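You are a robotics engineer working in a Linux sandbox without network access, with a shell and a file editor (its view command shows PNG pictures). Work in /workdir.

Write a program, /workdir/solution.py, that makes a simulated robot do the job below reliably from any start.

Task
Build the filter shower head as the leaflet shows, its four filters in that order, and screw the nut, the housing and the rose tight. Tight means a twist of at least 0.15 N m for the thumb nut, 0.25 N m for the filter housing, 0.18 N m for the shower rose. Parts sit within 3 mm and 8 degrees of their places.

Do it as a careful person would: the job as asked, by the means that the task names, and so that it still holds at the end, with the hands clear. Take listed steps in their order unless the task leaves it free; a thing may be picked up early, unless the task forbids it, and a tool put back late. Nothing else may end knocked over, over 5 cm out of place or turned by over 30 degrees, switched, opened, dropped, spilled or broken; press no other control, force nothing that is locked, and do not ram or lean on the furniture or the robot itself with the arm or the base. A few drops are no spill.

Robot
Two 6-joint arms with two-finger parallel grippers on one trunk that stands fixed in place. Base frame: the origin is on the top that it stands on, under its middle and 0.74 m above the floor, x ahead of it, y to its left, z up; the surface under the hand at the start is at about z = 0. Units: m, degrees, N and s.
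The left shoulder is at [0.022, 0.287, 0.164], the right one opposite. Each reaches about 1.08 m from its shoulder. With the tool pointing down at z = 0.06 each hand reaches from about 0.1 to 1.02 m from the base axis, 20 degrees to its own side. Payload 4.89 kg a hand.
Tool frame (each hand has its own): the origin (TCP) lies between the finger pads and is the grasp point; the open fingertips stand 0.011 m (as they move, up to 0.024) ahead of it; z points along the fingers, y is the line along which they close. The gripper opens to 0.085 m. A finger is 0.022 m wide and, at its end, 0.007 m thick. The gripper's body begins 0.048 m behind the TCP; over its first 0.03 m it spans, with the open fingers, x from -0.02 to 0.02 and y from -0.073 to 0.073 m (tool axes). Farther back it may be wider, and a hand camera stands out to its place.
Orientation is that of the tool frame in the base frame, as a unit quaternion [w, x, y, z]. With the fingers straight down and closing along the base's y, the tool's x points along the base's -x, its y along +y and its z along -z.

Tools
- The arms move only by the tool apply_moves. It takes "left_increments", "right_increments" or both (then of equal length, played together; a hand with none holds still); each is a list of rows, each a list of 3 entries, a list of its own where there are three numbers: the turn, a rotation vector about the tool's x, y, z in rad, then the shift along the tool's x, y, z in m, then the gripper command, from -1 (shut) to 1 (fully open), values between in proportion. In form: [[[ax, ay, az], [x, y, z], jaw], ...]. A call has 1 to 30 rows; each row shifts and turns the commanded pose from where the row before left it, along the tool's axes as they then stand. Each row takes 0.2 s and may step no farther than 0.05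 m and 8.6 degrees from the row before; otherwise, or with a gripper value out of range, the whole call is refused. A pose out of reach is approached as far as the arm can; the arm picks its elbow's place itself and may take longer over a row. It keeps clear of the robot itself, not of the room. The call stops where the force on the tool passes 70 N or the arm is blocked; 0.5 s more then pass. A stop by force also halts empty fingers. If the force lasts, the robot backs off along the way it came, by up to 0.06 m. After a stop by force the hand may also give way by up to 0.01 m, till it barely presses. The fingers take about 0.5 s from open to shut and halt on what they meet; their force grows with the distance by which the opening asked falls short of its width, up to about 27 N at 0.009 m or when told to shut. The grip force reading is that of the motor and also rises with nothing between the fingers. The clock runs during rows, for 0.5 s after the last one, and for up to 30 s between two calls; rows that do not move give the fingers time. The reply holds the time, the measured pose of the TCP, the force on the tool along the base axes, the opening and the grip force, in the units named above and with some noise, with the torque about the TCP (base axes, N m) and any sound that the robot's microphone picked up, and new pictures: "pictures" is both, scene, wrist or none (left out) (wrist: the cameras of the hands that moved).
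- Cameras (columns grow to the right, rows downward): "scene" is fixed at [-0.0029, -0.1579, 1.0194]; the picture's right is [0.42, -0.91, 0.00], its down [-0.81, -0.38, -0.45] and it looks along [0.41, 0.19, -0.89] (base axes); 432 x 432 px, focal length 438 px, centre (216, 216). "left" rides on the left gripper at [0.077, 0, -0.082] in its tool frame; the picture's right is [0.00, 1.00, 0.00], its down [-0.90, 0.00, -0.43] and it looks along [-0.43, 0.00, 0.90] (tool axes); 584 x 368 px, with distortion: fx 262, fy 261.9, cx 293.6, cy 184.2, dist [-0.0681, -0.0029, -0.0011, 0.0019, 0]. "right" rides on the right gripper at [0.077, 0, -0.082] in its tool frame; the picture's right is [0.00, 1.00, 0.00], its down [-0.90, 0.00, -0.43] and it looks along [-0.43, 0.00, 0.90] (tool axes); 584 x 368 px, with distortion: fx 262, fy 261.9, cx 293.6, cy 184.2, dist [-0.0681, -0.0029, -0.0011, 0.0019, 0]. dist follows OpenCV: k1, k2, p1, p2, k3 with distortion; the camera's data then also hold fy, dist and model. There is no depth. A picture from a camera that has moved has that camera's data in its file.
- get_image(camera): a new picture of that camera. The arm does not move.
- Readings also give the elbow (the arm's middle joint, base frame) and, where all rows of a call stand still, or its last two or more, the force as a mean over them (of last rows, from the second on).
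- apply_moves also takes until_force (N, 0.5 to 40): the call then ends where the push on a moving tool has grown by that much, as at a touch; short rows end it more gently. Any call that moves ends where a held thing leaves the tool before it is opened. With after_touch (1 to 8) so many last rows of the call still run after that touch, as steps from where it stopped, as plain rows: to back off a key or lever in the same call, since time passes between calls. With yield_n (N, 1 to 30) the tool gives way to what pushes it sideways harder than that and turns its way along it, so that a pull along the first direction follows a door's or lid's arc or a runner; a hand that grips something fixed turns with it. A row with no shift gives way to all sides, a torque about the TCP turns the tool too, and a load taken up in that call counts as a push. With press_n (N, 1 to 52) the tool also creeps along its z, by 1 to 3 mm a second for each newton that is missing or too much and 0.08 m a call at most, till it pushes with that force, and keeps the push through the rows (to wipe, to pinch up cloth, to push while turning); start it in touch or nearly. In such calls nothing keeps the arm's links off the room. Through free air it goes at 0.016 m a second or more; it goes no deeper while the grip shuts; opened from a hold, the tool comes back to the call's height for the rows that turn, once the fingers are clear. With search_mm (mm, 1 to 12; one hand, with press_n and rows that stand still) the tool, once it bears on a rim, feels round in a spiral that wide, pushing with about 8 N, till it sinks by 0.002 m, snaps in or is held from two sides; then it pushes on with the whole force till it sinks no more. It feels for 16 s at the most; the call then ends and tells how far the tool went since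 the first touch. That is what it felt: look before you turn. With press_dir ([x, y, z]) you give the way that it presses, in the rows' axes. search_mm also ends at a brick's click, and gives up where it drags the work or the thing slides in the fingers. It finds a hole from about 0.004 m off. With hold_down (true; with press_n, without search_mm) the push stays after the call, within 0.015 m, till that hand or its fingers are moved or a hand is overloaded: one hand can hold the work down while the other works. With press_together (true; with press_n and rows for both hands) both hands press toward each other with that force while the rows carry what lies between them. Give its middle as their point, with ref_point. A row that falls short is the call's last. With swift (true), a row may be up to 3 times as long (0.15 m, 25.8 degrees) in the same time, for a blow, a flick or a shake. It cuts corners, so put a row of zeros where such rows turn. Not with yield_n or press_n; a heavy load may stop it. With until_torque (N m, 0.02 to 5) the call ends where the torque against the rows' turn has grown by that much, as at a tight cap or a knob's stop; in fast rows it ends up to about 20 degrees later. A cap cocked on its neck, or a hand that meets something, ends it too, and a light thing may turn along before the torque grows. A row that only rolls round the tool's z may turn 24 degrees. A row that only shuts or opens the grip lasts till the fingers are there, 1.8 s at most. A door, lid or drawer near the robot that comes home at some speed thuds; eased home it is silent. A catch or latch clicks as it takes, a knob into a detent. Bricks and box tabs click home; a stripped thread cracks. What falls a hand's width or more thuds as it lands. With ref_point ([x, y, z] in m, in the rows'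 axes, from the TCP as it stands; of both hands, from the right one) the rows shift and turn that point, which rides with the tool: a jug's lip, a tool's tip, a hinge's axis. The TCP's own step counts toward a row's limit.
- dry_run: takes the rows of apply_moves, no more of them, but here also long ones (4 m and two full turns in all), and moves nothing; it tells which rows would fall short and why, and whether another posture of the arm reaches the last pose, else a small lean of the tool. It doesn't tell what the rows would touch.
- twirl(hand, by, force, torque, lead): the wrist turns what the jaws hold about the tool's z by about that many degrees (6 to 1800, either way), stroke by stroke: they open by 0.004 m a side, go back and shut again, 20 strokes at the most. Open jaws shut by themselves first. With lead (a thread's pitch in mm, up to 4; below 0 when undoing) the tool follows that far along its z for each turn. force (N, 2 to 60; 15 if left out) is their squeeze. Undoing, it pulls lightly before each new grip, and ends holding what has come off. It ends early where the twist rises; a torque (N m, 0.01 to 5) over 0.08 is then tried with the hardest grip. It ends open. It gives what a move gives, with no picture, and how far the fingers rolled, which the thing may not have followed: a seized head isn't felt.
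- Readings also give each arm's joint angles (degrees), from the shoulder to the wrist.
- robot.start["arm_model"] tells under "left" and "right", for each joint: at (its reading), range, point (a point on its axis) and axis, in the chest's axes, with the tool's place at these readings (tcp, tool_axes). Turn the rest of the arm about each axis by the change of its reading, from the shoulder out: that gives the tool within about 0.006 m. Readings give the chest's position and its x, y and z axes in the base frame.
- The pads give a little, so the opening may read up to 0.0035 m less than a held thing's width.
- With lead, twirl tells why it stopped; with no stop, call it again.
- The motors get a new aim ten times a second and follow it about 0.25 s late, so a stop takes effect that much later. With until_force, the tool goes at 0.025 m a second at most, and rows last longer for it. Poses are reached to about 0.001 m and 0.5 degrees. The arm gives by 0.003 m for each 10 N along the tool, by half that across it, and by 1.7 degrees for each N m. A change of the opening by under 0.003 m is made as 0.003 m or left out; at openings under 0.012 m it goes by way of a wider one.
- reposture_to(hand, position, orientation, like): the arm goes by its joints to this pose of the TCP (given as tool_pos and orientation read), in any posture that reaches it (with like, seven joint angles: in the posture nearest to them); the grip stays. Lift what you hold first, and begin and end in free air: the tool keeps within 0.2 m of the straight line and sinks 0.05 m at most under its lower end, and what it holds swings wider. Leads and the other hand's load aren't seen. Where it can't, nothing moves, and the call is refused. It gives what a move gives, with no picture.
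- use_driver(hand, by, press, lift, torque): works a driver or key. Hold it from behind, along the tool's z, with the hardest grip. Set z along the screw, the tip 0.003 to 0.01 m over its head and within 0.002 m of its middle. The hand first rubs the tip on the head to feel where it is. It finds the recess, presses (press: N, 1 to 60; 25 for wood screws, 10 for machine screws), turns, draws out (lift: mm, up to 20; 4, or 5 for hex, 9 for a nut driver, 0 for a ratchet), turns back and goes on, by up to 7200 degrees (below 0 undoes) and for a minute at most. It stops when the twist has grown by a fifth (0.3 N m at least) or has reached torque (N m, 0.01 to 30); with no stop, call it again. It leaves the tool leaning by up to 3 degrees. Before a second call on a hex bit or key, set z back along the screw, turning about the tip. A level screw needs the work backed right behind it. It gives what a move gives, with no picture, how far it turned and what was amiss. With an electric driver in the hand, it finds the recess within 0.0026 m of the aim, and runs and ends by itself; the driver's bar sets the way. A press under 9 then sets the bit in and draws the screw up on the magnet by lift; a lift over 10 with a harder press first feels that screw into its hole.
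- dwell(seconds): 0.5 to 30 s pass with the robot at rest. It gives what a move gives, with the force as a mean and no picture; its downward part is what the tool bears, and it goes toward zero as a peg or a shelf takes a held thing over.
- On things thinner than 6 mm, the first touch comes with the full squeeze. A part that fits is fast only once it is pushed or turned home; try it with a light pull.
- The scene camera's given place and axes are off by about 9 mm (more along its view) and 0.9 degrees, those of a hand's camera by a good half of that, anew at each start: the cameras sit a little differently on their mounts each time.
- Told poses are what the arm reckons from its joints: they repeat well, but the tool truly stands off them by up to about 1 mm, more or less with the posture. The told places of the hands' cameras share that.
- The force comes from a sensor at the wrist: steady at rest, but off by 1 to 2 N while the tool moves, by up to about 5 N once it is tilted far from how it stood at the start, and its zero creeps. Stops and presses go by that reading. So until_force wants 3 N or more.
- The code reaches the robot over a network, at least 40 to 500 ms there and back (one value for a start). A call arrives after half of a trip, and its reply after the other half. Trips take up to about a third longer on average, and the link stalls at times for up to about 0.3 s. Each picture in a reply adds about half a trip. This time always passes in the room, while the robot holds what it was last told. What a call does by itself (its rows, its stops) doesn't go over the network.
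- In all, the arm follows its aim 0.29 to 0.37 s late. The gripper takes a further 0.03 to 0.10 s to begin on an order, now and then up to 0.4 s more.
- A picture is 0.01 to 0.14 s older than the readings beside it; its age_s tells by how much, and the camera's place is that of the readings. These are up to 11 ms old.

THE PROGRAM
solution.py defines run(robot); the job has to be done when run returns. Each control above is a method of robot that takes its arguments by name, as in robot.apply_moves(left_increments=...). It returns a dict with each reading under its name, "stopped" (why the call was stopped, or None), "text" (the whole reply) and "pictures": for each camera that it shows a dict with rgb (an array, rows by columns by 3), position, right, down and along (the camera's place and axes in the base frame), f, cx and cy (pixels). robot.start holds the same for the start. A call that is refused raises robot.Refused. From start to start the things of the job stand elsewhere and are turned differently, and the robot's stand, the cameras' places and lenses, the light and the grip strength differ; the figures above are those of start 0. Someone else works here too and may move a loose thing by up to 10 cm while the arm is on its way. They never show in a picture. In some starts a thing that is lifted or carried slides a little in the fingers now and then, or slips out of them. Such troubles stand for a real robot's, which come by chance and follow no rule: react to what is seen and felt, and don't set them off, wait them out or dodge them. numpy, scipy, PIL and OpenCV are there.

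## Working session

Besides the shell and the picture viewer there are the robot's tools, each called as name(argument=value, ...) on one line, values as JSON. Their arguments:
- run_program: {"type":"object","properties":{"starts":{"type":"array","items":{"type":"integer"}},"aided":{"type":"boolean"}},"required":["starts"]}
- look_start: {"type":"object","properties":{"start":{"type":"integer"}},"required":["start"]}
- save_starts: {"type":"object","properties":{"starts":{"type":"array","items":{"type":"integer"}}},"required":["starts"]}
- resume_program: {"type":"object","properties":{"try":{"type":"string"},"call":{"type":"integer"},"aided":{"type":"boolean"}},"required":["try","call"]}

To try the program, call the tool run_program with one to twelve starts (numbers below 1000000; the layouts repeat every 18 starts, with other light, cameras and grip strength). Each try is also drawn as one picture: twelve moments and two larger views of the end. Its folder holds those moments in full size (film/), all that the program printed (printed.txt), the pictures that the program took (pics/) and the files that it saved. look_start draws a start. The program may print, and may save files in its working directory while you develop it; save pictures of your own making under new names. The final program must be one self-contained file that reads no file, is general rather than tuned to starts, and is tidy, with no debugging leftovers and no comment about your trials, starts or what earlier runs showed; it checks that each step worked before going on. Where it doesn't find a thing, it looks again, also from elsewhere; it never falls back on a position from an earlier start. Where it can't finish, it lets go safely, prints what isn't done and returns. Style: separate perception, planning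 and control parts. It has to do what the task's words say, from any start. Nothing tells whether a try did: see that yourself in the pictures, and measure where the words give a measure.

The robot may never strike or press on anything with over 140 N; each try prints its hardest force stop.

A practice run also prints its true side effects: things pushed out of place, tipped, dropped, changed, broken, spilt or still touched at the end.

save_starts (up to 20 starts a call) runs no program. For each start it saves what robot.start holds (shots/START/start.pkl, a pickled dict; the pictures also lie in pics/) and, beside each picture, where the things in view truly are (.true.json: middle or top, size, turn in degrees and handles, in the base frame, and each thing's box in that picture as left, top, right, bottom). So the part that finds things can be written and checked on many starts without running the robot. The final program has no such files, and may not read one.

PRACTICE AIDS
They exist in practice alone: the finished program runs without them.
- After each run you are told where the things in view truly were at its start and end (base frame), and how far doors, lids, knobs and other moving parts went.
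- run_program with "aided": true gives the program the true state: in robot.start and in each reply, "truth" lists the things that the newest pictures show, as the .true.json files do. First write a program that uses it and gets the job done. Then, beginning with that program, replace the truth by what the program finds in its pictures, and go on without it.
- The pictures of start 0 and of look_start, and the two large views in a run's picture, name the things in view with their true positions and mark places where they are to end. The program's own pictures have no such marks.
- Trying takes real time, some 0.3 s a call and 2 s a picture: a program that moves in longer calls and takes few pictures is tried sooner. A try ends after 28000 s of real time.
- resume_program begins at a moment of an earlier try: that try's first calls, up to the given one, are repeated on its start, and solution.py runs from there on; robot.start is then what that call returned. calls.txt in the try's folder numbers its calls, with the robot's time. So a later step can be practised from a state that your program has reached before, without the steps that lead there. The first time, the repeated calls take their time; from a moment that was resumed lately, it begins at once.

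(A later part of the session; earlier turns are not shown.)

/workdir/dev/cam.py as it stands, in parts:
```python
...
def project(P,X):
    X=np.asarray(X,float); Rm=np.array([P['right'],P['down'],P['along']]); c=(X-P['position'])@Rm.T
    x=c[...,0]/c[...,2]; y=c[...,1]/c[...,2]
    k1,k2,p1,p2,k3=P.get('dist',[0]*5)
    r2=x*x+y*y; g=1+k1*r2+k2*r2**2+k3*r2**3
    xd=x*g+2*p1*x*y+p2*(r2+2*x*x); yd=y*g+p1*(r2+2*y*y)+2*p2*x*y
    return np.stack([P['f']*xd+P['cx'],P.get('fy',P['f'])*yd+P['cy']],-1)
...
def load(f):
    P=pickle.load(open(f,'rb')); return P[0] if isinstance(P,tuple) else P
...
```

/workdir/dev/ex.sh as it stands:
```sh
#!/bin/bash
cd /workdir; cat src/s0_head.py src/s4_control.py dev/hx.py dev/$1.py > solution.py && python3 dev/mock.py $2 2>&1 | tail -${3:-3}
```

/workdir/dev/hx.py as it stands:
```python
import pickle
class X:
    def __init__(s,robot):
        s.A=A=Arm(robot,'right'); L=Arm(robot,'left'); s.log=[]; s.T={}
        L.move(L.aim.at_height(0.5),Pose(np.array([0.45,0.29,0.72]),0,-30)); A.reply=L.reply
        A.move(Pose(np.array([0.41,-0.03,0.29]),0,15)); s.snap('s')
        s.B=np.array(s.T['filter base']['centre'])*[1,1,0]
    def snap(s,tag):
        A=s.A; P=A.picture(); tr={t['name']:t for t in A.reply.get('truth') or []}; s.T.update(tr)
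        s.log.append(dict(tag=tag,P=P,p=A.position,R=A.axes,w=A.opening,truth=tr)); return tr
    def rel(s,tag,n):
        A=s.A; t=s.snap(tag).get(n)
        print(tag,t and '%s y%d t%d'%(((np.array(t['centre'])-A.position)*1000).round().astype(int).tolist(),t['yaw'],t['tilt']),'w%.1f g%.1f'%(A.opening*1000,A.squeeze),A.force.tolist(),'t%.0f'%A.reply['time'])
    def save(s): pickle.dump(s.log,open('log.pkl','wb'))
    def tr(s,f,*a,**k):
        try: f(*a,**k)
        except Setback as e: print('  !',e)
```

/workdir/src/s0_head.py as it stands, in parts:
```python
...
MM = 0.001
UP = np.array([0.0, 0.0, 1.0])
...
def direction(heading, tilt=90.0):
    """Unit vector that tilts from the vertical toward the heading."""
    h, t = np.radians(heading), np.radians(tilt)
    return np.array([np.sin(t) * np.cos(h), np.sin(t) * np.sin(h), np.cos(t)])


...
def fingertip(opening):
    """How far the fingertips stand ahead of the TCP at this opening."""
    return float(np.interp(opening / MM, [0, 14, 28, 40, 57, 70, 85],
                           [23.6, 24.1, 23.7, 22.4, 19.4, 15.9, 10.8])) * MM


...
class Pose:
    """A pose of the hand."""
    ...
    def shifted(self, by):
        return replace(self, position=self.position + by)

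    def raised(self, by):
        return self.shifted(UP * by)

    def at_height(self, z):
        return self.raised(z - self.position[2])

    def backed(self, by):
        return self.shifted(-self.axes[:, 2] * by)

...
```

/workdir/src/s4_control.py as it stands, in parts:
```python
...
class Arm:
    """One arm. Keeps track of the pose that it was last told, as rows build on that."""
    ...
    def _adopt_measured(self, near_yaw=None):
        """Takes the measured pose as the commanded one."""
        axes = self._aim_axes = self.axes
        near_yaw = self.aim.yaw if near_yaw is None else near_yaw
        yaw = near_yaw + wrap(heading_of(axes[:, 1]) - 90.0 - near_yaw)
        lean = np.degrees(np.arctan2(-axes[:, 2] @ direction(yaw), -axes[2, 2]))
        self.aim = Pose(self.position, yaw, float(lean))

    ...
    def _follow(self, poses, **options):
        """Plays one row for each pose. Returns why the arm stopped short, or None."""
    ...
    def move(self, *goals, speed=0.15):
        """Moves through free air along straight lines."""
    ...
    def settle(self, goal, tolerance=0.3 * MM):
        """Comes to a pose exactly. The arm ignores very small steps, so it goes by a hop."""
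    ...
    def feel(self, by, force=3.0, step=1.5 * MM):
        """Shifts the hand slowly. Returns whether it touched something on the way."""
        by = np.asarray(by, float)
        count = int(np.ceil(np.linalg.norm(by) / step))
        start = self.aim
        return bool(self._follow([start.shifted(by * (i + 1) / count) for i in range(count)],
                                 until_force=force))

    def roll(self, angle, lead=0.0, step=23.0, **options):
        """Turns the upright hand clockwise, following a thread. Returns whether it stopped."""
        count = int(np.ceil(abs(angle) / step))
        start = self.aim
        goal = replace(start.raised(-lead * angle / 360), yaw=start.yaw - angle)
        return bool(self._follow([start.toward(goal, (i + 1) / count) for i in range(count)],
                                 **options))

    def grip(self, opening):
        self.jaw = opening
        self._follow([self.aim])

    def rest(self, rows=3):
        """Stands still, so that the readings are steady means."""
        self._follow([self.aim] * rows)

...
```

run_program(starts=[165], aided=true)

```text
start 165: the program ran to its end; ended at 145 s after 93 calls; force stops 0; side effects: none; picture: runs/026_start165/film.png
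truly, at the start (base frame, m): sealing ring middle [0.295, 0.08, 0.023], turned -90.0 degrees; strainer middle [0.479, -0.092, 0.016], turned 161.0 degrees; fleece filter middle [0.446, 0.242, 0.02], turned 155.0 degrees; zinc filter middle [0.491, 0.076, 0.02], turned 71.0 degrees; carbon filter middle [0.354, 0.231, 0.02], turned -169.0 degrees; ceramic filter middle [0.381, 0.167, 0.02], turned -60.0 degrees; washer middle [0.295, -0.275, 0.023], turned -90.0 degrees; thumb nut middle [0.344, -0.355, 0.018], turned 94.0 degrees; filter housing middle [0.402, -0.192, 0.039], turned -153.0 degrees; shower rose middle [0.428, -0.418, 0.023], turned -66.0 degrees; shower head leaflet middle [0.632, -0.054, 0.133], turned -89.0 degrees; filter base middle [0.325, -0.06, 0.088], turned -90.0 degrees; shower parts board middle [0.375, -0.06, 0.012], turned -90.0 degrees
truly, at the end (base frame, m): sealing ring middle [0.295, 0.08, 0.023], turned -90.0 degrees; strainer middle [0.479, -0.092, 0.016], turned 161.0 degrees; fleece filter middle [0.446, 0.242, 0.02], turned 155.0 degrees; zinc filter middle [0.491, 0.076, 0.02], turned 71.0 degrees; carbon filter middle [0.354, 0.231, 0.02], turned -169.0 degrees; ceramic filter middle [0.381, 0.167, 0.02], turned -61.0 degrees; thumb nut middle [0.344, -0.355, 0.018], turned 94.0 degrees; filter housing middle [0.396, -0.204, 0.039], turned -114.0 degrees; filter base middle [0.325, -0.06, 0.088], turned -90.0 degrees; shower parts board middle [0.375, -0.06, 0.012], turned -90.0 degrees; shower head leaflet middle [0.632, -0.054, 0.133], turned -89.0 degrees
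  ! it left the fingers
11.25
 50
 (-1,0,-9 z24 y-90 t3 w55.7 g12.5 F0,-0,0)
 (-1,0,-9 z24 y-90 t2 w55.7 g13.2 F0,-0,0)
 (-1,0,-10 z25 y-90 t3 w55.7 g12.4 F0,-0,-0)
 (-1,0,-11 z25 y-90 t3 w55.2 g11.1 F0,-0,-0)
 (0,0,-12 z25 y-90 t2 w56.0 g13.3 F0,-0,-1)
 (0,0,-14 z25 y-90 t2 w52.1 g4.6 F-1,-3,3)
 it left the fingers
11.25
 55.3
 (0,-1,-10 z23 y-90 t0 w56.0 g0.0 F0,-0,0)
 (0,-1,-10 z23 y-90 t0 w56.0 g0.1 F0,-0,0)
 (0,0,-11 z23 y-90 t0 w56.0 g0.1 F0,-0,0)
 (1,0,-12 z23 y-90 t0 w56.0 g0.0 F0,-0,0)
 (1,0,-13 z23 y-90 t0 w56.0 g0.0 F0,-0,-0)
 (1,0,-15 z23 y-90 t0 w56.0 g0.1 F0,-0,-0)
 (1,0,-17 z23 y-90 t0 w56.0 g0.0 F0,-0,-0)
 (1,0,-19 z23 y-90 t0 w56.0 g0.0 F0,-0,-1)
 (0,0,-23 z23 y-90 t0 w56.0 g0.1 F0,-0,-1)
 (0,0,-30 z23 y-90 t0 w56.0 g0.0 F0,-0,-1)
 (0,0,-30 z23 y-90 t0 w56.0 g0.1 F0,0,-1)
11.25
 54.5
 (1,1,-10 z23 y-90 t0 w55.7 g1.5 F0,0,0)
 (1,1,-10 z23 y-90 t0 w55.7 g1.5 F0,-0,0)
 (0,1,-10 z24 y-90 t0 w55.7 g1.8 F0,-0,0)
 (0,1,-10 z25 y-90 t0 w55.7 g0.9 F0,-0,-0)
 (0,1,-10 z26 y-90 t0 w55.7 g0.8 F0,-0,-0)
 (1,0,-10 z28 y-90 t0 w55.7 g1.5 F0,-0,-1)
 (1,0,-10 z30 y-90 t0 w55.7 g0.7 F0,-1,-1)
 (1,0,-10 z33 y-90 t0 w55.7 g1.6 F1,-0,-1)
 (1,0,-11 z36 y-90 t0 w55.7 g1.1 F0,-0,-1)
 (1,0,-10 z43 y-90 t0 w55.7 g1.1 F0,-0,-1)
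 (1,0,-10 z43 y-90 t0 w55.7 g1.0 F0,-0,-1)
```

```bash
cd /workdir; tail -12 runs/026_start165/calls.txt | tr '\n' ';'; cat >> dev/hx.py <<'E'
class Y(X):
    def __init__(s,robot):
        s.A=Arm(robot,'right'); s.log=[]; s.T={}
    def st(x,n):
        A=x.A; t=x.snap('r').get(n)
        if not t: return '?'
        d=((np.array(t['centre'])-A.position)*1000).round().astype(int)
        return '(%d,%d,%d z%d y%d t%d w%.1f g%.1f F%.0f,%.0f,%.0f)'%(*d,t['centre'][2]*1000,t['yaw'],t['tilt'],A.opening*1000,A.squeeze,*A.force)
E
cat > dev/e18.py <<'E'
def run(robot):
    x=Y(robot); A=x.A; n='sealing ring'; T=x.T; A.jaw=0.0545
    try:
        print(x.st(n)); g=A.aim
        for sp in (0.05,0.1,0.2):
            x.tr(A.move,g.raised(0.05),g.raised(0.05).shifted([-0.05,0,0]),g.raised(0.05),g,speed=sp); print(sp,x.st(n))
        x.tr(A.move,g.shifted([-0.02,0.065,0]),speed=0.05);  print(x.st(n))
        for w in (51.4,48,44):
            x.tr(A.grip,w*MM); print(w,x.st(n)); x.tr(A.rest,20); print(w,x.st(n))
    finally: x.save()
E
dev/ex.sh e18 111 1
```

```text
82 125.7 s apply_moves;83 126.8 s apply_moves;84 128.0 s apply_moves;85 129.1 s apply_moves;86 130.3 s apply_moves;87 136.2 s apply_moves;88 137.4 s apply_moves;89 138.5 s apply_moves;90 140.9 s apply_moves;91 142.3 s apply_moves;92 143.4 s apply_moves;93 144.6 s apply_moves;44 (-270,276,-260 z23 y-90 t0 w44.0 g0.1 F0,0,0)
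```

resume_program(try="026_start165", call=88, aided=true)

```text
start 165: the program ran to its end; ended at 186 s after 21 calls; force stops 0; side effects: none; picture: runs/027_start165/film.png
truly, at the start (base frame, m): sealing ring middle [0.295, 0.08, 0.023], turned -90.0 degrees; strainer middle [0.479, -0.092, 0.016], turned 161.0 degrees; fleece filter middle [0.446, 0.242, 0.02], turned 155.0 degrees; zinc filter middle [0.491, 0.076, 0.02], turned 71.0 degrees; carbon filter middle [0.354, 0.231, 0.02], turned -169.0 degrees; ceramic filter middle [0.381, 0.167, 0.02], turned -60.0 degrees; washer middle [0.295, -0.275, 0.023], turned -90.0 degrees; thumb nut middle [0.344, -0.355, 0.018], turned 94.0 degrees; filter housing middle [0.402, -0.192, 0.039], turned -153.0 degrees; shower rose middle [0.428, -0.418, 0.023], turned -66.0 degrees; shower head leaflet middle [0.632, -0.054, 0.133], turned -89.0 degrees; filter base middle [0.325, -0.06, 0.088], turned -90.0 degrees; shower parts board middle [0.375, -0.06, 0.012], turned -90.0 degrees
truly, at the end (base frame, m): sealing ring middle [0.295, 0.08, 0.023], turned -90.0 degrees; strainer middle [0.479, -0.092, 0.016], turned 161.0 degrees; fleece filter middle [0.446, 0.242, 0.02], turned 155.0 degrees; zinc filter middle [0.491, 0.076, 0.02], turned 71.0 degrees; carbon filter middle [0.354, 0.231, 0.02], turned -169.0 degrees; ceramic filter middle [0.381, 0.167, 0.02], turned -61.0 degrees; washer middle [0.295, -0.274, 0.023], turned -90.0 degrees; thumb nut middle [0.344, -0.355, 0.018], turned 94.0 degrees; filter housing middle [0.396, -0.204, 0.039], turned -114.0 degrees; filter base middle [0.325, -0.06, 0.088], turned -90.0 degrees; shower parts board middle [0.375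, -0.06, 0.012], turned -90.0 degrees; shower head leaflet middle [0.632, -0.054, 0.133], turned -89.0 degrees
(1,0,-10 z43 y-90 t0 w55.7 g1.0 F0,-0,-1)
0.05 (0,0,-10 z43 y-90 t0 w55.7 g1.5 F1,-0,0)
0.1 (0,0,-10 z43 y-90 t0 w55.7 g1.0 F1,-0,0)
0.2 (0,0,-30 z23 y-90 t0 w54.9 g0.1 F0,-0,0)
(20,-65,-30 z23 y-90 t0 w54.9 g0.0 F1,-1,-0)
51.4 (20,-65,-30 z23 y-90 t0 w52.1 g0.1 F1,-1,-0)
51.4 (20,-65,-30 z23 y-90 t0 w52.1 g0.1 F1,-1,-0)
48 (20,-65,-30 z23 y-90 t0 w47.9 g0.0 F1,-1,0)
48 (20,-65,-30 z23 y-90 t0 w47.9 g0.1 F1,-1,0)
44 (20,-65,-30 z23 y-90 t0 w44.0 g0.0 F1,-1,-0)
44 (20,-65,-30 z23 y-90 t0 w44.0 g0.0 F1,-1,-0)
```

```bash
cd /workdir; ls runs | tail -2
```

```text
026_start165
027_start165
```

```bash
cd /workdir; cat > dev/e18.py <<'E'
def run(robot):
    x=Y(robot); A=x.A; n='sealing ring'; T=x.T; A.jaw=0.0545
    try:
        g=A.aim
        x.tr(A.move,g.shifted([-0.02,0.065,0]),speed=0.05);  print(x.st(n))
        for w in (51.4,48,44):
            x.tr(A.grip,w*MM); print(w,x.st(n)); x.tr(A.rest,20); print(w,x.st(n))
            if T[n]['centre'][2]<0.02: break
        A.grip(0.064); x.snap('x')
        def shake(tag,g):
            x.tr(A.move,g.raised(0.01),speed=0.01); print(tag+' up',x.st(n))
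            x.tr(A.move,g.raised(0.04),g.raised(0.04).shifted([-0.03,0,0]),g.raised(0.04),g.raised(0.01),speed=0.2); print(tag+' shaken',x.st(n))
            x.tr(A.rest,25); print(tag+' waited',x.st(n))
            x.tr(A.feel,[0,0,-0.01],4)
        def goto(g,w):
            A.move(A.aim.at_height(0.06)); A.grip(w); A.move(g.at_height(0.06),g.raised(0.012)); A.settle(g.raised(0.01))
            if A.feel([0,0,-0.01],4): print('touch'); A._follow([A.aim.raised(0.001)])
        for w in (0.027,0.030,0.035):
            c=np.array(T[n]['centre']); g=Pose(np.array([c[0],c[1],0.0126+fingertip(0.027)]))
            if T[n]['tilt']%180>5: break
            goto(g,0.016); A.grip(w); print('in',w,x.st(n))
            shake('in',g); x.tr(A.grip,0.016); A.move(A.aim.raised(0.03)); x.snap('x')
        c=np.array(T[n]['centre']); g=Pose(np.array([c[0],c[1]+0.0255,0.0126+fingertip(0.01)]))
        goto(g,0.018); A.grip(0.0); print('wall',x.st(n))
        shake('wall',g); x.tr(A.grip,0.018); A.move(A.aim.raised(0.03)); x.snap('x')
    finally: x.save()
E
dev/ex.sh e18 111 1
```

```text
wall waited (0,-25,-24 z23 y-90 t0 w0.0 g0.1 F0,0,0)
```

resume_program(try="026_start165", call=88, aided=true)

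```text
start 165: the program ran to its end; ended at 279 s after 85 calls; force stops 0; side effects: none; picture: runs/028_start165/film.png
truly, at the start (base frame, m): sealing ring middle [0.295, 0.08, 0.023], turned -90.0 degrees; strainer middle [0.479, -0.092, 0.016], turned 161.0 degrees; fleece filter middle [0.446, 0.242, 0.02], turned 155.0 degrees; zinc filter middle [0.491, 0.076, 0.02], turned 71.0 degrees; carbon filter middle [0.354, 0.231, 0.02], turned -169.0 degrees; ceramic filter middle [0.381, 0.167, 0.02], turned -60.0 degrees; washer middle [0.295, -0.275, 0.023], turned -90.0 degrees; thumb nut middle [0.344, -0.355, 0.018], turned 94.0 degrees; filter housing middle [0.402, -0.192, 0.039], turned -153.0 degrees; shower rose middle [0.428, -0.418, 0.023], turned -66.0 degrees; shower head leaflet middle [0.632, -0.054, 0.133], turned -89.0 degrees; filter base middle [0.325, -0.06, 0.088], turned -90.0 degrees; shower parts board middle [0.375, -0.06, 0.012], turned -90.0 degrees
truly, at the end (base frame, m): sealing ring middle [0.274, 0.147, 0.014], turned -92.0 degrees; strainer middle [0.479, -0.092, 0.016], turned 161.0 degrees; fleece filter middle [0.446, 0.242, 0.02], turned 155.0 degrees; zinc filter middle [0.491, 0.076, 0.02], turned 71.0 degrees; carbon filter middle [0.354, 0.231, 0.02], turned -169.0 degrees; ceramic filter middle [0.381, 0.167, 0.02], turned -61.0 degrees; washer middle [0.295, -0.274, 0.023], turned -90.0 degrees; thumb nut middle [0.344, -0.355, 0.018], turned 94.0 degrees; filter housing middle [0.396, -0.204, 0.039], turned -114.0 degrees; filter base middle [0.325, -0.06, 0.088], turned -90.0 degrees; shower parts board middle [0.375, -0.06, 0.012], turned -90.0 degrees; shower head leaflet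 middle [0.632, -0.054, 0.133], turned -89.0 degrees
(0,0,-10 z43 y-90 t0 w55.7 g1.3 F1,-1,-0)
51.4 (0,0,-39 z14 y-90 t0 w51.5 g0.1 F1,-1,-0)
51.4 (0,0,-39 z14 y-90 t0 w51.5 g0.0 F1,-1,-0)
in 0.027 (0,1,-23 z14 y-90 t0 w27.2 g0.1 F0,0,1)
in up (0,1,-23 z24 y-90 t0 w27.2 g0.1 F1,-0,-0)
in shaken (0,0,-23 z24 y-90 t0 w27.2 g0.1 F1,-0,0)
in waited (0,0,-23 z24 y-90 t0 w27.2 g0.1 F1,-0,0)
in 0.03 (0,1,-23 z14 y-90 t0 w29.7 g0.2 F0,-0,0)
in up (-1,0,-23 z24 y-90 t0 w29.7 g0.1 F1,-0,-1)
in shaken (0,0,-23 z23 y-91 t0 w29.7 g0.0 F0,0,0)
in waited (0,0,-23 z23 y-91 t0 w29.7 g0.1 F0,0,0)
in 0.035 (-1,1,-22 z15 y-91 t0 w36.1 g0.0 F0,-0,-0)
in up (0,0,-21 z25 y-91 t0 w36.1 g0.1 F0,0,-1)
in shaken (0,1,-21 z25 y-91 t0 w36.1 g0.1 F0,-0,0)
in waited (0,1,-21 z25 y-91 t0 w36.1 g0.0 F0,0,0)
wall (-1,-24,-23 z14 y-92 t0 w7.6 g22.3 F1,0,1)
wall up (0,-24,-23 z24 y-92 t0 w7.6 g22.3 F0,0,-1)
wall shaken (0,-25,-23 z24 y-92 t0 w7.6 g21.5 F1,-0,0)
wall waited (0,-25,-23 z24 y-92 t0 w7.6 g22.1 F1,-0,0)
```

```bash
cd /workdir; python3 - <<'E'
import pickle,cv2,numpy as np
l=pickle.load(open('runs/028_start165/log.pkl','rb'))
ims=[]
for i in (0,1,5,6,11,16,19,21):
    im=cv2.resize(l[i]['P']['rgb'][150:330,190:400,::-1],None,fx=2.2,fy=2.2,interpolation=cv2.INTER_CUBIC)
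    im=((im/255.)**0.6*255).astype(np.uint8); cv2.putText(im,'%d w%.1f'%(i,l[i]['w']*1000),(3,14),0,0.5,(0,255,255),1); ims.append(im)
cv2.imwrite('v/a.png',np.vstack([np.hstack(ims[:4]),np.hstack(ims[4:])]))
E
```

```text
(no output)
```

View /workdir/v/a.png

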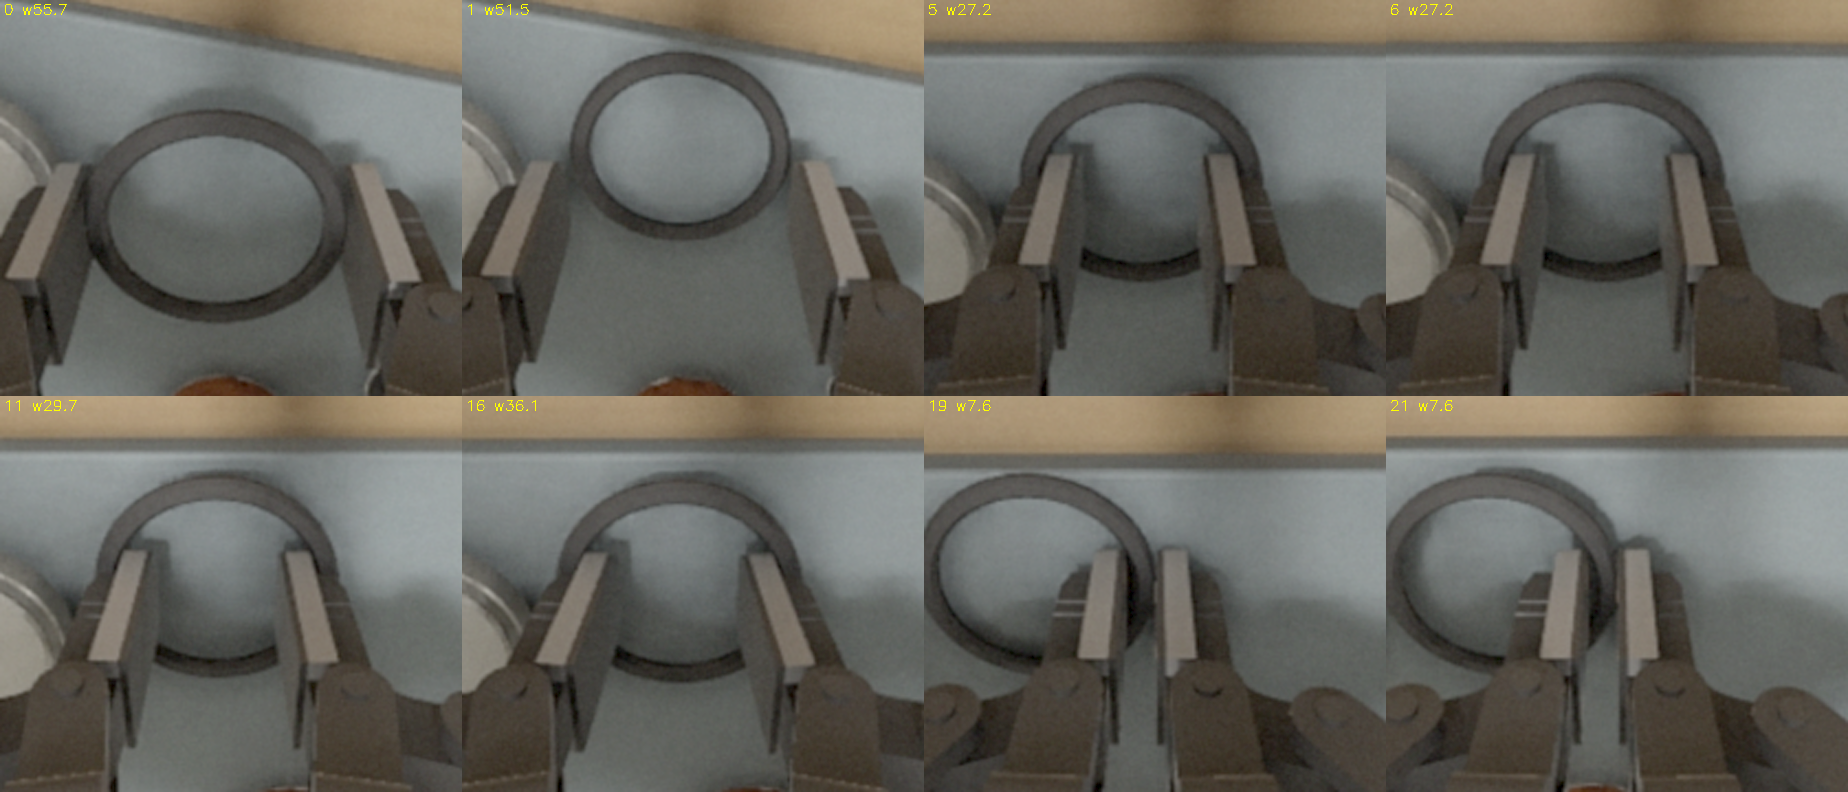

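```bash
cd /workdir; cat > dev/e19.py <<'E'
import os
def run(robot):
    k=(int(os.getcwd().split('start')[-1])-111)//18
    x=X(robot); A=x.A; n='sealing ring'; T=x.T; st=lambda: Y.st(x,n)
    def goto(g,w):
        A.move(A.aim.at_height(max(0.06,A.aim.position[2]))); A.grip(w); A.move(g.at_height(A.aim.position[2]),g.raised(0.012)); A.settle(g.raised(0.01))
        if A.feel([0,0,-0.01],4): print('touch'); A._follow([A.aim.raised(0.001)])
    def rb():
        t=x.snap('r').get(n); return t and '%s t%d'%(((np.array(t['centre'])-x.B)*1000).round().astype(int).tolist(),t['tilt'])
    try:
        for i in range(3):
            c=np.array(T[n]['centre'])
            if c[2]<0.0155: break
            g=Pose(np.array([c[0],c[1],0.0132+fingertip(0.0562)]),11.25); goto(g,0.064); o=[]
            for cmd in (55.6,55.2,54.8,54.4,54):
                A.grip(cmd*MM); A.rest(3); o.append('%.1f:%.1f/%.1f'%(cmd,A.opening*1000,A.squeeze))
                if A.squeeze>0.6: break
                A.grip(0.061)
            x.tr(A.move,g.raised(0.009),speed=0.01); o.append(st())
            s=g.shifted([-0.02,0.062,0])
            if T[n]['centre'][2]>0.028:
                x.tr(A.move,s.raised(0.009),speed=0.04); o.append(st()); x.tr(A.feel,[0,0,-0.008])
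            x.tr(A.grip,0.064); A.move(A.aim.raised(0.03)); print(*o,rb())
        c=np.array(T[n]['centre']); g=Pose(np.array([c[0],c[1],0.0126+fingertip(0.027)]))
        goto(g,0.016); A.grip(0.031); x.tr(A.move,g.raised(0.01),speed=0.02)
        off=[0,0.7,1.2,1.8,2.5,3.5][k%6]*MM; d=direction(40)
        p=Pose(x.B+d*off+UP*0.119)
        x.tr(A.move,g.at_height(0.2),p.at_height(0.2)); print('over',st()); A.settle(p.at_height(0.195)); print(A.feel([0,0,-0.076],4,3*MM),st())
        x.tr(A.grip,0.020); print('off',off,rb()); A.move(p.at_height(0.21)); print(rb())
        for yaw in (-50,40):
            if T[n]['centre'][2]<0.0712 : break
            h=Pose(x.B+UP*0.076,yaw,35).backed(0.013)
            A.grip(0.075); A.move(h.at_height(0.21),h.raised(0.03)); x.snap('pre'); print(A.feel([0,0,-0.03],4,3*MM)); A.grip(0.0565); print(st()); A.grip(0.075); print(rb()); A.move(h.at_height(0.21))
    finally: x.save()
E
dev/ex.sh e19 111 2
```

```text
off 0.0 [-30, 140, 23] t0
[-30, 140, 23] t0
```

run_program(starts=[111,129,147,165,183,201], aided=true)

```text
start 111: the program ran to its end; ended at 95 s after 62 calls; force stops 0; side effects: none; picture: runs/029_start111/film.png
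truly, at the start (base frame, m): sealing ring middle [0.295, 0.08, 0.023], turned -90.0 degrees; strainer middle [0.479, -0.092, 0.016], turned 161.0 degrees; fleece filter middle [0.446, 0.242, 0.02], turned 155.0 degrees; zinc filter middle [0.491, 0.076, 0.02], turned 71.0 degrees; carbon filter middle [0.354, 0.231, 0.02], turned -169.0 degrees; ceramic filter middle [0.381, 0.167, 0.02], turned -60.0 degrees; washer middle [0.295, -0.275, 0.023], turned -90.0 degrees; thumb nut middle [0.344, -0.355, 0.018], turned 94.0 degrees; filter housing middle [0.402, -0.192, 0.039], turned -153.0 degrees; shower rose middle [0.428, -0.418, 0.023], turned -66.0 degrees; shower head leaflet middle [0.632, -0.054, 0.133], turned -89.0 degrees; filter base middle [0.325, -0.06, 0.088], turned -90.0 degrees; shower parts board middle [0.375, -0.06, 0.012], turned -90.0 degrees
truly, at the end (base frame, m): sealing ring middle [0.324, -0.057, 0.07], turned -92.0 degrees; strainer middle [0.478, -0.089, 0.016], turned 161.0 degrees; fleece filter middle [0.445, 0.245, 0.02], turned 155.0 degrees; zinc filter middle [0.49, 0.079, 0.02], turned 71.0 degrees; carbon filter middle [0.353, 0.234, 0.02], turned -169.0 degrees; ceramic filter middle [0.38, 0.17, 0.02], turned -61.0 degrees; washer middle [0.294, -0.272, 0.023], turned -90.0 degrees; thumb nut middle [0.343, -0.352, 0.018], turned 94.0 degrees; filter housing middle [0.397, -0.2, 0.039], turned -114.0 degrees; shower rose middle [0.428, -0.418, 0.023], turned -66.0 degrees; filter base middle [0.324, -0.057, 0.088], turned -90.0 degrees; shower parts board middle [0.374, -0.057, 0.012], turned -90.0 degrees; shower head leaflet middle [0.632, -0.054, 0.133], turned -89.0 degrees
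55.6:56.1/0.0 55.2:55.8/1.4 (0,0,-14 z27 y-90 t1 w55.1 g0.1 F0,-0,-0) [-30, 140, 23] t0
55.6:55.8/0.8 (-1,0,-9 z32 y-90 t0 w55.8 g1.1 F0,-0,-1) (3,-7,-27 z14 y-90 t0 w55.1 g0.0 F0,-1,0) [-47, 194, 14] t0
over (0,1,-22 z177 y-89 t0 w30.3 g0.0 F0,0,0)
False (-1,0,-22 z97 y-89 t0 w30.3 g0.1 F0,0,1)
off 0.0 [0, 0, 77] t15
[0, 0, 77] t15
False
(-6,7,-9 z77 y-92 t14 w57.1 g1.1 F2,0,-0)
[-1, 3, 70] t0

start 129: the program ran to its end; ended at 73 s after 45 calls; force stops 0; side effects: none; picture: runs/029_start129/film.png
truly, at the start (base frame, m): sealing ring middle [0.295, 0.08, 0.023], turned -90.0 degrees; strainer middle [0.479, -0.092, 0.016], turned 161.0 degrees; fleece filter middle [0.446, 0.242, 0.02], turned 155.0 degrees; zinc filter middle [0.491, 0.076, 0.02], turned 71.0 degrees; carbon filter middle [0.354, 0.231, 0.02], turned -169.0 degrees; ceramic filter middle [0.381, 0.167, 0.02], turned -60.0 degrees; washer middle [0.295, -0.275, 0.023], turned -90.0 degrees; thumb nut middle [0.344, -0.355, 0.018], turned 94.0 degrees; filter housing middle [0.402, -0.192, 0.039], turned -153.0 degrees; shower rose middle [0.428, -0.418, 0.023], turned -66.0 degrees; shower head leaflet middle [0.632, -0.054, 0.133], turned -89.0 degrees; filter base middle [0.325, -0.06, 0.088], turned -90.0 degrees; shower parts board middle [0.375, -0.06, 0.012], turned -90.0 degrees
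truly, at the end (base frame, m): sealing ring middle [0.326, -0.06, 0.07], turned 114.0 degrees; strainer middle [0.479, -0.092, 0.016], turned 161.0 degrees; fleece filter middle [0.446, 0.242, 0.02], turned 155.0 degrees; zinc filter middle [0.491, 0.076, 0.02], turned 71.0 degrees; carbon filter middle [0.354, 0.231, 0.02], turned -169.0 degrees; ceramic filter middle [0.381, 0.167, 0.02], turned -61.0 degrees; washer middle [0.295, -0.275, 0.023], turned -90.0 degrees; thumb nut middle [0.344, -0.355, 0.018], turned 94.0 degrees; filter housing middle [0.395, -0.208, 0.039], turned -114.0 degrees; shower rose middle [0.428, -0.418, 0.023], turned -66.0 degrees; filter base middle [0.325, -0.06, 0.088], turned -90.0 degrees; shower parts board middle [0.375, -0.06, 0.012], turned -90.0 degrees; shower head leaflet middle [0.632, -0.054, 0.133], turned -89.0 degrees
55.6:56.0/0.1 55.2:55.6/1.8 (1,0,-10 z32 y-90 t0 w55.6 g0.9 F0,0,-1) (9,-5,-28 z14 y113 t180 w55.2 g0.1 F0,-0,-1) [-41, 197, 14] t180
over (1,0,-22 z177 y113 t179 w30.8 g0.0 F-1,1,-0)
False (1,0,-22 z97 y113 t179 w30.8 g0.1 F-0,0,0)
off 0.0007 [1, 0, 70] t180
[1, 0, 70] t180

start 147: the program ran to its end; ended at 110 s after 54 calls; force stops 0; side effects: none; picture: runs/029_start147/film.png
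truly, at the start (base frame, m): sealing ring middle [0.295, 0.08, 0.023], turned -90.0 degrees; strainer middle [0.479, -0.092, 0.016], turned 161.0 degrees; fleece filter middle [0.446, 0.242, 0.02], turned 155.0 degrees; zinc filter middle [0.491, 0.076, 0.02], turned 71.0 degrees; carbon filter middle [0.354, 0.231, 0.02], turned -169.0 degrees; ceramic filter middle [0.381, 0.167, 0.02], turned -60.0 degrees; washer middle [0.295, -0.275, 0.023], turned -90.0 degrees; thumb nut middle [0.344, -0.355, 0.018], turned 94.0 degrees; filter housing middle [0.402, -0.192, 0.039], turned -153.0 degrees; shower rose middle [0.428, -0.418, 0.023], turned -66.0 degrees; shower head leaflet middle [0.632, -0.054, 0.133], turned -89.0 degrees; filter base middle [0.325, -0.06, 0.088], turned -90.0 degrees; shower parts board middle [0.375, -0.06, 0.012], turned -90.0 degrees
truly, at the end (base frame, m): sealing ring middle [0.322, -0.054, 0.07], turned -99.0 degrees; strainer middle [0.476, -0.086, 0.016], turned 161.0 degrees; fleece filter middle [0.444, 0.248, 0.02], turned 155.0 degrees; zinc filter middle [0.488, 0.082, 0.02], turned 71.0 degrees; carbon filter middle [0.352, 0.238, 0.02], turned -169.0 degrees; ceramic filter middle [0.379, 0.174, 0.02], turned -61.0 degrees; washer middle [0.292, -0.268, 0.023], turned -90.0 degrees; thumb nut middle [0.342, -0.349, 0.018], turned 95.0 degrees; filter housing middle [0.4, -0.186, 0.039], turned -114.0 degrees; shower rose middle [0.428, -0.418, 0.023], turned -66.0 degrees; filter base middle [0.322, -0.054, 0.088], turned -90.0 degrees; shower parts board middle [0.372, -0.054, 0.012], turned -90.0 degrees; shower head leaflet middle [0.632, -0.054, 0.133], turned -89.0 degrees
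55.6:56.2/0.1 55.2:55.4/1.9 (0,0,-11 z31 y-90 t0 w55.4 g1.2 F-1,-1,-1) (5,-4,-28 z14 y-90 t0 w54.7 g0.0 F-1,-0,-0) [-44, 198, 14] t0
over (0,0,-22 z177 y-90 t0 w31.3 g0.1 F-1,0,-0)
False (0,0,-22 z97 y-90 t0 w31.3 g0.1 F-1,-1,0)
off 0.0012 [0, 3, 77] t16
[0, 3, 77] t15
False
(-8,10,-9 z77 y-99 t14 w56.9 g2.9 F2,1,-0)
[-3, 6, 70] t0

start 165: the program ran to its end; ended at 81 s after 48 calls; force stops 0; side effects: none; picture: runs/029_start165/film.png
truly, at the start (base frame, m): sealing ring middle [0.295, 0.08, 0.023], turned -90.0 degrees; strainer middle [0.479, -0.092, 0.016], turned 161.0 degrees; fleece filter middle [0.446, 0.242, 0.02], turned 155.0 degrees; zinc filter middle [0.491, 0.076, 0.02], turned 71.0 degrees; carbon filter middle [0.354, 0.231, 0.02], turned -169.0 degrees; ceramic filter middle [0.381, 0.167, 0.02], turned -60.0 degrees; washer middle [0.295, -0.275, 0.023], turned -90.0 degrees; thumb nut middle [0.344, -0.355, 0.018], turned 94.0 degrees; filter housing middle [0.402, -0.192, 0.039], turned -153.0 degrees; shower rose middle [0.428, -0.418, 0.023], turned -66.0 degrees; shower head leaflet middle [0.632, -0.054, 0.133], turned -89.0 degrees; filter base middle [0.325, -0.06, 0.088], turned -90.0 degrees; shower parts board middle [0.375, -0.06, 0.012], turned -90.0 degrees
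truly, at the end (base frame, m): sealing ring middle [0.324, -0.057, 0.07], turned -85.0 degrees; strainer middle [0.478, -0.089, 0.016], turned 161.0 degrees; fleece filter middle [0.445, 0.246, 0.02], turned 155.0 degrees; zinc filter middle [0.49, 0.079, 0.02], turned 71.0 degrees; carbon filter middle [0.353, 0.235, 0.02], turned -169.0 degrees; ceramic filter middle [0.38, 0.171, 0.02], turned -61.0 degrees; washer middle [0.294, -0.271, 0.023], turned -90.0 degrees; thumb nut middle [0.344, -0.352, 0.018], turned 94.0 degrees; filter housing middle [0.396, -0.202, 0.039], turned -114.0 degrees; shower rose middle [0.428, -0.418, 0.023], turned -66.0 degrees; filter base middle [0.324, -0.057, 0.088], turned -90.0 degrees; shower parts board middle [0.373, -0.056, 0.012], turned -90.0 degrees; shower head leaflet middle [0.632, -0.054, 0.133], turned -89.0 degrees
55.6:56.0/0.0 55.2:55.7/0.5 54.8:55.7/2.3 (0,0,-13 z29 y-90 t0 w55.2 g1.4 F0,-0,-1) (5,-7,-28 z14 y-90 t0 w54.9 g0.1 F0,-1,-0) [-45, 195, 14] t0
over (-1,1,-21 z179 y-88 t1 w30.8 g0.1 F0,0,-0)
False (0,0,-21 z99 y-88 t1 w30.8 g0.0 F0,-0,0)
off 0.0018000000000000002 [-1, 3, 70] t0
[-1, 3, 70] t0

start 183: the program ran to its end; ended at 132 s after 86 calls; force stops 0; side effects: none; picture: runs/029_start183/film.png
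truly, at the start (base frame, m): sealing ring middle [0.295, 0.08, 0.023], turned -90.0 degrees; strainer middle [0.479, -0.092, 0.016], turned 161.0 degrees; fleece filter middle [0.446, 0.242, 0.02], turned 155.0 degrees; zinc filter middle [0.491, 0.076, 0.02], turned 71.0 degrees; carbon filter middle [0.354, 0.231, 0.02], turned -169.0 degrees; ceramic filter middle [0.381, 0.167, 0.02], turned -60.0 degrees; washer middle [0.295, -0.275, 0.023], turned -90.0 degrees; thumb nut middle [0.344, -0.355, 0.018], turned 94.0 degrees; filter housing middle [0.402, -0.192, 0.039], turned -153.0 degrees; shower rose middle [0.428, -0.418, 0.023], turned -66.0 degrees; shower head leaflet middle [0.632, -0.054, 0.133], turned -89.0 degrees; shower parts board middle [0.375, -0.06, 0.012], turned -90.0 degrees; filter base middle [0.325, -0.06, 0.088], turned -90.0 degrees
truly, at the end (base frame, m): sealing ring middle [0.325, -0.06, 0.07], turned -90.0 degrees; strainer middle [0.479, -0.092, 0.016], turned 161.0 degrees; fleece filter middle [0.446, 0.242, 0.02], turned 155.0 degrees; zinc filter middle [0.491, 0.076, 0.02], turned 71.0 degrees; carbon filter middle [0.354, 0.231, 0.02], turned -169.0 degrees; ceramic filter middle [0.381, 0.167, 0.02], turned -61.0 degrees; washer middle [0.295, -0.275, 0.023], turned -90.0 degrees; thumb nut middle [0.344, -0.355, 0.018], turned 94.0 degrees; filter housing middle [0.397, -0.204, 0.039], turned -114.0 degrees; shower rose middle [0.428, -0.418, 0.023], turned -66.0 degrees; filter base middle [0.325, -0.06, 0.088], turned -90.0 degrees; shower parts board middle [0.375, -0.06, 0.012], turned -90.0 degrees; shower head leaflet middle [0.632, -0.054, 0.133], turned -89.0 degrees
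55.6:56.2/0.1 55.2:55.8/1.2 (0,0,-16 z26 y-90 t0 w55.8 g1.0 F0,-0,-0) [-30, 139, 23] t0
55.6:55.8/0.4 55.2:55.8/0.0 54.8:55.8/1.9 (0,0,-14 z28 y-90 t0 w55.4 g0.9 F0,-0,-0) [-31, 139, 23] t0
55.6:56.2/0.0 55.2:55.8/0.9 (0,0,-10 z32 y-90 t1 w55.8 g1.3 F-0,-0,-0) (2,-11,-27 z14 y-90 t0 w55.4 g0.0 F0,0,0) [-49, 190, 14] t0
over (0,0,-22 z178 y-90 t0 w30.8 g0.1 F1,0,0)
False (0,0,-22 z98 y-90 t0 w30.8 g0.1 F-0,-0,0)
off 0.0025 [2, 1, 77] t14
[2, 1, 77] t14
False
(-4,6,-17 z70 y-90 t0 w57.3 g0.4 F-1,-2,2)
[0, 0, 70] t0

start 201: the program ran to its end; ended at 112 s after 73 calls; force stops 0; side effects: none; picture: runs/029_start201/film.png
truly, at the start (base frame, m): sealing ring middle [0.295, 0.08, 0.023], turned -90.0 degrees; strainer middle [0.479, -0.092, 0.016], turned 161.0 degrees; fleece filter middle [0.446, 0.242, 0.02], turned 155.0 degrees; zinc filter middle [0.491, 0.076, 0.02], turned 71.0 degrees; carbon filter middle [0.354, 0.231, 0.02], turned -169.0 degrees; ceramic filter middle [0.381, 0.167, 0.02], turned -60.0 degrees; thumb nut middle [0.344, -0.355, 0.018], turned 94.0 degrees; filter housing middle [0.402, -0.192, 0.039], turned -153.0 degrees; shower rose middle [0.428, -0.418, 0.023], turned -66.0 degrees; shower head leaflet middle [0.632, -0.054, 0.133], turned -89.0 degrees; shower parts board middle [0.375, -0.06, 0.012], turned -90.0 degrees; filter base middle [0.325, -0.06, 0.088], turned -90.0 degrees
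truly, at the end (base frame, m): sealing ring middle [0.325, -0.06, 0.07], turned -89.0 degrees; strainer middle [0.479, -0.092, 0.016], turned 161.0 degrees; fleece filter middle [0.446, 0.242, 0.02], turned 155.0 degrees; zinc filter middle [0.491, 0.076, 0.02], turned 71.0 degrees; carbon filter middle [0.354, 0.231, 0.02], turned -169.0 degrees; ceramic filter middle [0.381, 0.167, 0.02], turned -61.0 degrees; washer middle [0.295, -0.275, 0.023], turned -90.0 degrees; filter housing middle [0.397, -0.204, 0.039], turned -114.0 degrees; shower rose middle [0.428, -0.418, 0.023], turned -66.0 degrees; filter base middle [0.325, -0.06, 0.088], turned -90.0 degrees; shower parts board middle [0.375, -0.06, 0.012], turned -90.0 degrees; shower head leaflet middle [0.632, -0.054, 0.133], turned -89.0 degrees
55.6:55.9/0.0 55.2:55.5/1.4 (0,1,-15 z26 y-90 t0 w55.9 g2.0 F0,0,0) [-30, 141, 23] t0
55.6:55.5/0.1 55.2:55.5/0.0 54.8:55.5/1.7 (0,0,-12 z30 y-90 t0 w55.1 g1.5 F1,0,0) (7,-11,-27 z14 y-91 t0 w54.7 g0.0 F0,-0,1) [-43, 192, 14] t0
over (0,0,-22 z178 y-92 t1 w31.2 g0.0 F0,0,1)
False (0,0,-22 z99 y-92 t1 w31.2 g0.0 F0,0,1)
off 0.0035 [1, 2, 77] t14
[1, 2, 77] t14
False
(-4,6,-17 z70 y-89 t0 w56.6 g0.8 F1,3,1)
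[0, 0, 70] t0
```

```bash
cd /workdir; cat > dev/e20.py <<'E'
def run(robot):
    x=Y(robot); A=x.A; n='shower rose'; T=x.T; st=lambda: Y.st(x,n)
    L=Arm(robot,'left'); print(A.aim.position,A.aim.yaw,A.aim.lean,A.joints,A.opening,L.position)
    try:
        A.aim=replace(A.aim,yaw=A.joints[0]-A.joints[-1]); A._adopt_measured()
        A.grip(0.075); A.move(A.aim.at_height(0.30),Pose(np.array([0.41,-0.15,0.29]),0,15)); x.snap('s')
        B=np.array(T['filter base']['centre'])*[1,1,0]; print(T[n],B)
        c=np.array(T[n]['centre']); g=Pose(np.array([c[0],c[1],c[2]+0.021-0.028+fingertip(0.057)]))
        A.move(g.at_height(0.25),g.raised(0.04)); print(A.feel([0,0,-0.04],4,3*MM)); A.grip(0.04); A.move(g.at_height(0.25)); print(st())
        p=Pose(B+UP*0.25,150); A.move(p); A.settle(p); print(st())
        print(A.feel([0,0,-0.06],4,2*MM),st())
        tot=0
        for i in range(9):
            y0=A.aim.yaw; s=A.roll(300,lead=0.0015,until_torque=0.25,press_n=5); tot+=y0-A.aim.yaw; A.rest(3)
            print(i,round(tot),s,st(),A.moment.round(2),round(A.position[2],4),A.reply['stopped'])
            A._adopt_measured()
            A.grip(0.066); 
            if s and i>0: break
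            A.roll(A.aim.yaw-150); A.grip(0.04)
        A.move(A.aim.raised(0.05)); print(st(),T['washer'],T['filter base'])
    finally: x.save()
E
dev/ex.sh e20 111 1
```

```text
(103,-358,-206 z23 y-66 t63 w40.0 g0.1 F0,0,0) {'name': 'washer', 'centre': [0.295, -0.275, 0.023], 'size': [0.032, 0.032, 0.004], 'yaw': -90.0, 'tilt': 0, 'foot_top_z': [0.021, 0.025]} {'name': 'filter base', 'centre': [0.325, -0.06, 0.088], 'size': [0.116, 0.116, 0.152], 'yaw': -90.0, 'tilt': 0, 'foot_top_z': [0.012, 0.164]}
```

resume_program(try="016_start5", call=108, aided=true)

```text
start 5: the program ran to its end; ended at 275 s after 40 calls; force stops 0; side effects: none; picture: runs/030_start5/film.png
truly, at the start (base frame, m): sealing ring middle [0.295, 0.08, 0.023], turned -90.0 degrees; strainer middle [0.384, 0.063, 0.016], turned -63.0 degrees; fleece filter middle [0.432, 0.226, 0.02], turned -122.0 degrees; zinc filter middle [0.493, 0.026, 0.02], turned 162.0 degrees; carbon filter middle [0.364, 0.217, 0.02], turned -114.0 degrees; ceramic filter middle [0.498, 0.194, 0.02], turned -84.0 degrees; washer middle [0.295, -0.275, 0.023], turned -90.0 degrees; thumb nut middle [0.318, -0.329, 0.018], turned 49.0 degrees; filter housing middle [0.434, -0.255, 0.039], turned -37.0 degrees; shower rose middle [0.435, -0.336, 0.033], turned 171.0 degrees; shower head leaflet middle [0.651, -0.073, 0.133], turned -89.0 degrees; shower parts board middle [0.375, -0.06, 0.012], turned -90.0 degrees; filter base middle [0.325, -0.06, 0.088], turned -90.0 degrees
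truly, at the end (base frame, m): sealing ring middle [0.295, 0.08, 0.023], turned -90.0 degrees; strainer middle [0.384, 0.063, 0.016], turned -63.0 degrees; fleece filter middle [0.432, 0.226, 0.02], turned -122.0 degrees; zinc filter middle [0.493, 0.026, 0.02], turned 162.0 degrees; carbon filter middle [0.364, 0.217, 0.02], turned -114.0 degrees; ceramic filter middle [0.498, 0.194, 0.02], turned -84.0 degrees; thumb nut middle [0.318, -0.329, 0.018], turned 49.0 degrees; filter housing middle [0.326, -0.061, 0.13], turned -84.0 degrees; shower rose middle [0.326, -0.061, 0.198], turned -32.0 degrees; filter base middle [0.326, -0.061, 0.088], turned -104.0 degrees; shower parts board middle [0.375, -0.06, 0.012], turned -90.0 degrees; shower head leaflet middle [0.651, -0.073, 0.133], turned -89.0 degrees
[ 0.3252 -0.0606  0.25  ] 0.11459048951633122 -0.34377330199809947 [ 36.2  -7.5   0.  111.3 104.1  90.1  36.2] 0.0428 [0.3322 0.1491 0.2358]
{'name': 'shower rose', 'centre': [0.435, -0.336, 0.033], 'size': [0.058, 0.058, 0.042], 'yaw': 171.0, 'tilt': 0, 'foot_top_z': [0.012, 0.054]} [ 0.326 -0.061  0.   ]
False
(1,0,-12 z237 y170 t0 w56.8 g32.8 F0,-1,-1)
(-1,0,-12 z237 y-40 t0 w56.8 g32.8 F0,-0,-1)
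True (0,0,-13 z203 y-40 t0 w56.8 g32.9 F-0,-0,-0)
0 300 False (0,-1,-12 z202 y31 t0 w56.8 g33.2 F-0,-0,3) [-0.07 -0.13 -0.02] 0.2142 None
1 600 False (0,-1,-11 z200 y101 t0 w57.1 g32.7 F-2,3,5) [-0.13 -0.17  0.03] 0.2113 None
2 900 False (0,0,-10 z199 y172 t0 w57.7 g32.7 F-2,2,5) [-0.06 -0.17  0.03] 0.2087 None
3 1120 True (0,0,-8 z198 y-32 t0 w56.8 g32.6 F0,-0,-0) [0.08 0.03 0.01] 0.2056 None
(0,0,-58 z198 y-32 t0 w66.4 g0.0 F0,-0,-1) {'name': 'washer', 'centre': [0.326, -0.061, 0.175], 'size': [0.032, 0.032, 0.004], 'yaw': -73.0, 'tilt': 0, 'foot_top_z': [0.173, 0.177]} {'name': 'filter base', 'centre': [0.326, -0.061, 0.088], 'size': [0.116, 0.116, 0.152], 'yaw': -104.0, 'tilt': 0, 'foot_top_z': [0.012, 0.164]}
```

```bash
cd /workdir; cat > dev/crop.py <<'E'
import pickle,cv2,numpy as np,sys
sys.path.insert(0,'/workdir/dev'); from cam import project
def crop(P,c,r,out=300,gam=0.8):
    u=project(P,np.array(c)); s=r*262/np.linalg.norm(np.array(c)-P['position'])*1.15
    k=out/(2*s); M=np.array([[k,0,out/2-k*u[0]],[0,k,out/2-k*u[1]]])
    im=cv2.warpAffine(P['rgb'][:,:,::-1].copy(),M,(out,out),flags=cv2.INTER_CUBIC)
    return ((im/255.)**gam*255).astype(np.uint8)
def grid(ims,cols,f='/workdir/v/a.png'):
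    h,w=ims[0].shape[:2]; M=np.zeros(((len(ims)+cols-1)//cols*h,cols*w,3),np.uint8)
    for k,i in enumerate(ims): M[k//cols*h:k//cols*h+h,k%cols*w:k%cols*w+w]=i
    cv2.imwrite(f,M)
def load(r): return pickle.load(open('/workdir/runs/%s/log.pkl'%r,'rb'))
E
python3 - <<'E'
import sys; sys.path.insert(0,'/workdir/dev')
from crop import *
l=load('021_start110'); ims=[]
for e in l:
    if e['tag'].startswith('close:'):
        n=e['tag'][6:]; t=e['truth'].get(n)
        if t: ims.append(crop(e['P'],t['centre'],max(t['size'])*0.62+0.004))
for i in (3,8): ims.append(crop(l[i]['P'],l[1]['truth']['filter base']['centre'],0.075))
ims.append(crop(l[0]['P'],l[1]['truth']['filter base']['centre'],0.1))
ims.append(crop(l[9]['P'],l[1]['truth']['filter base']['centre'],0.075))
grid(ims,6)
E
```

```text
(no output)
```

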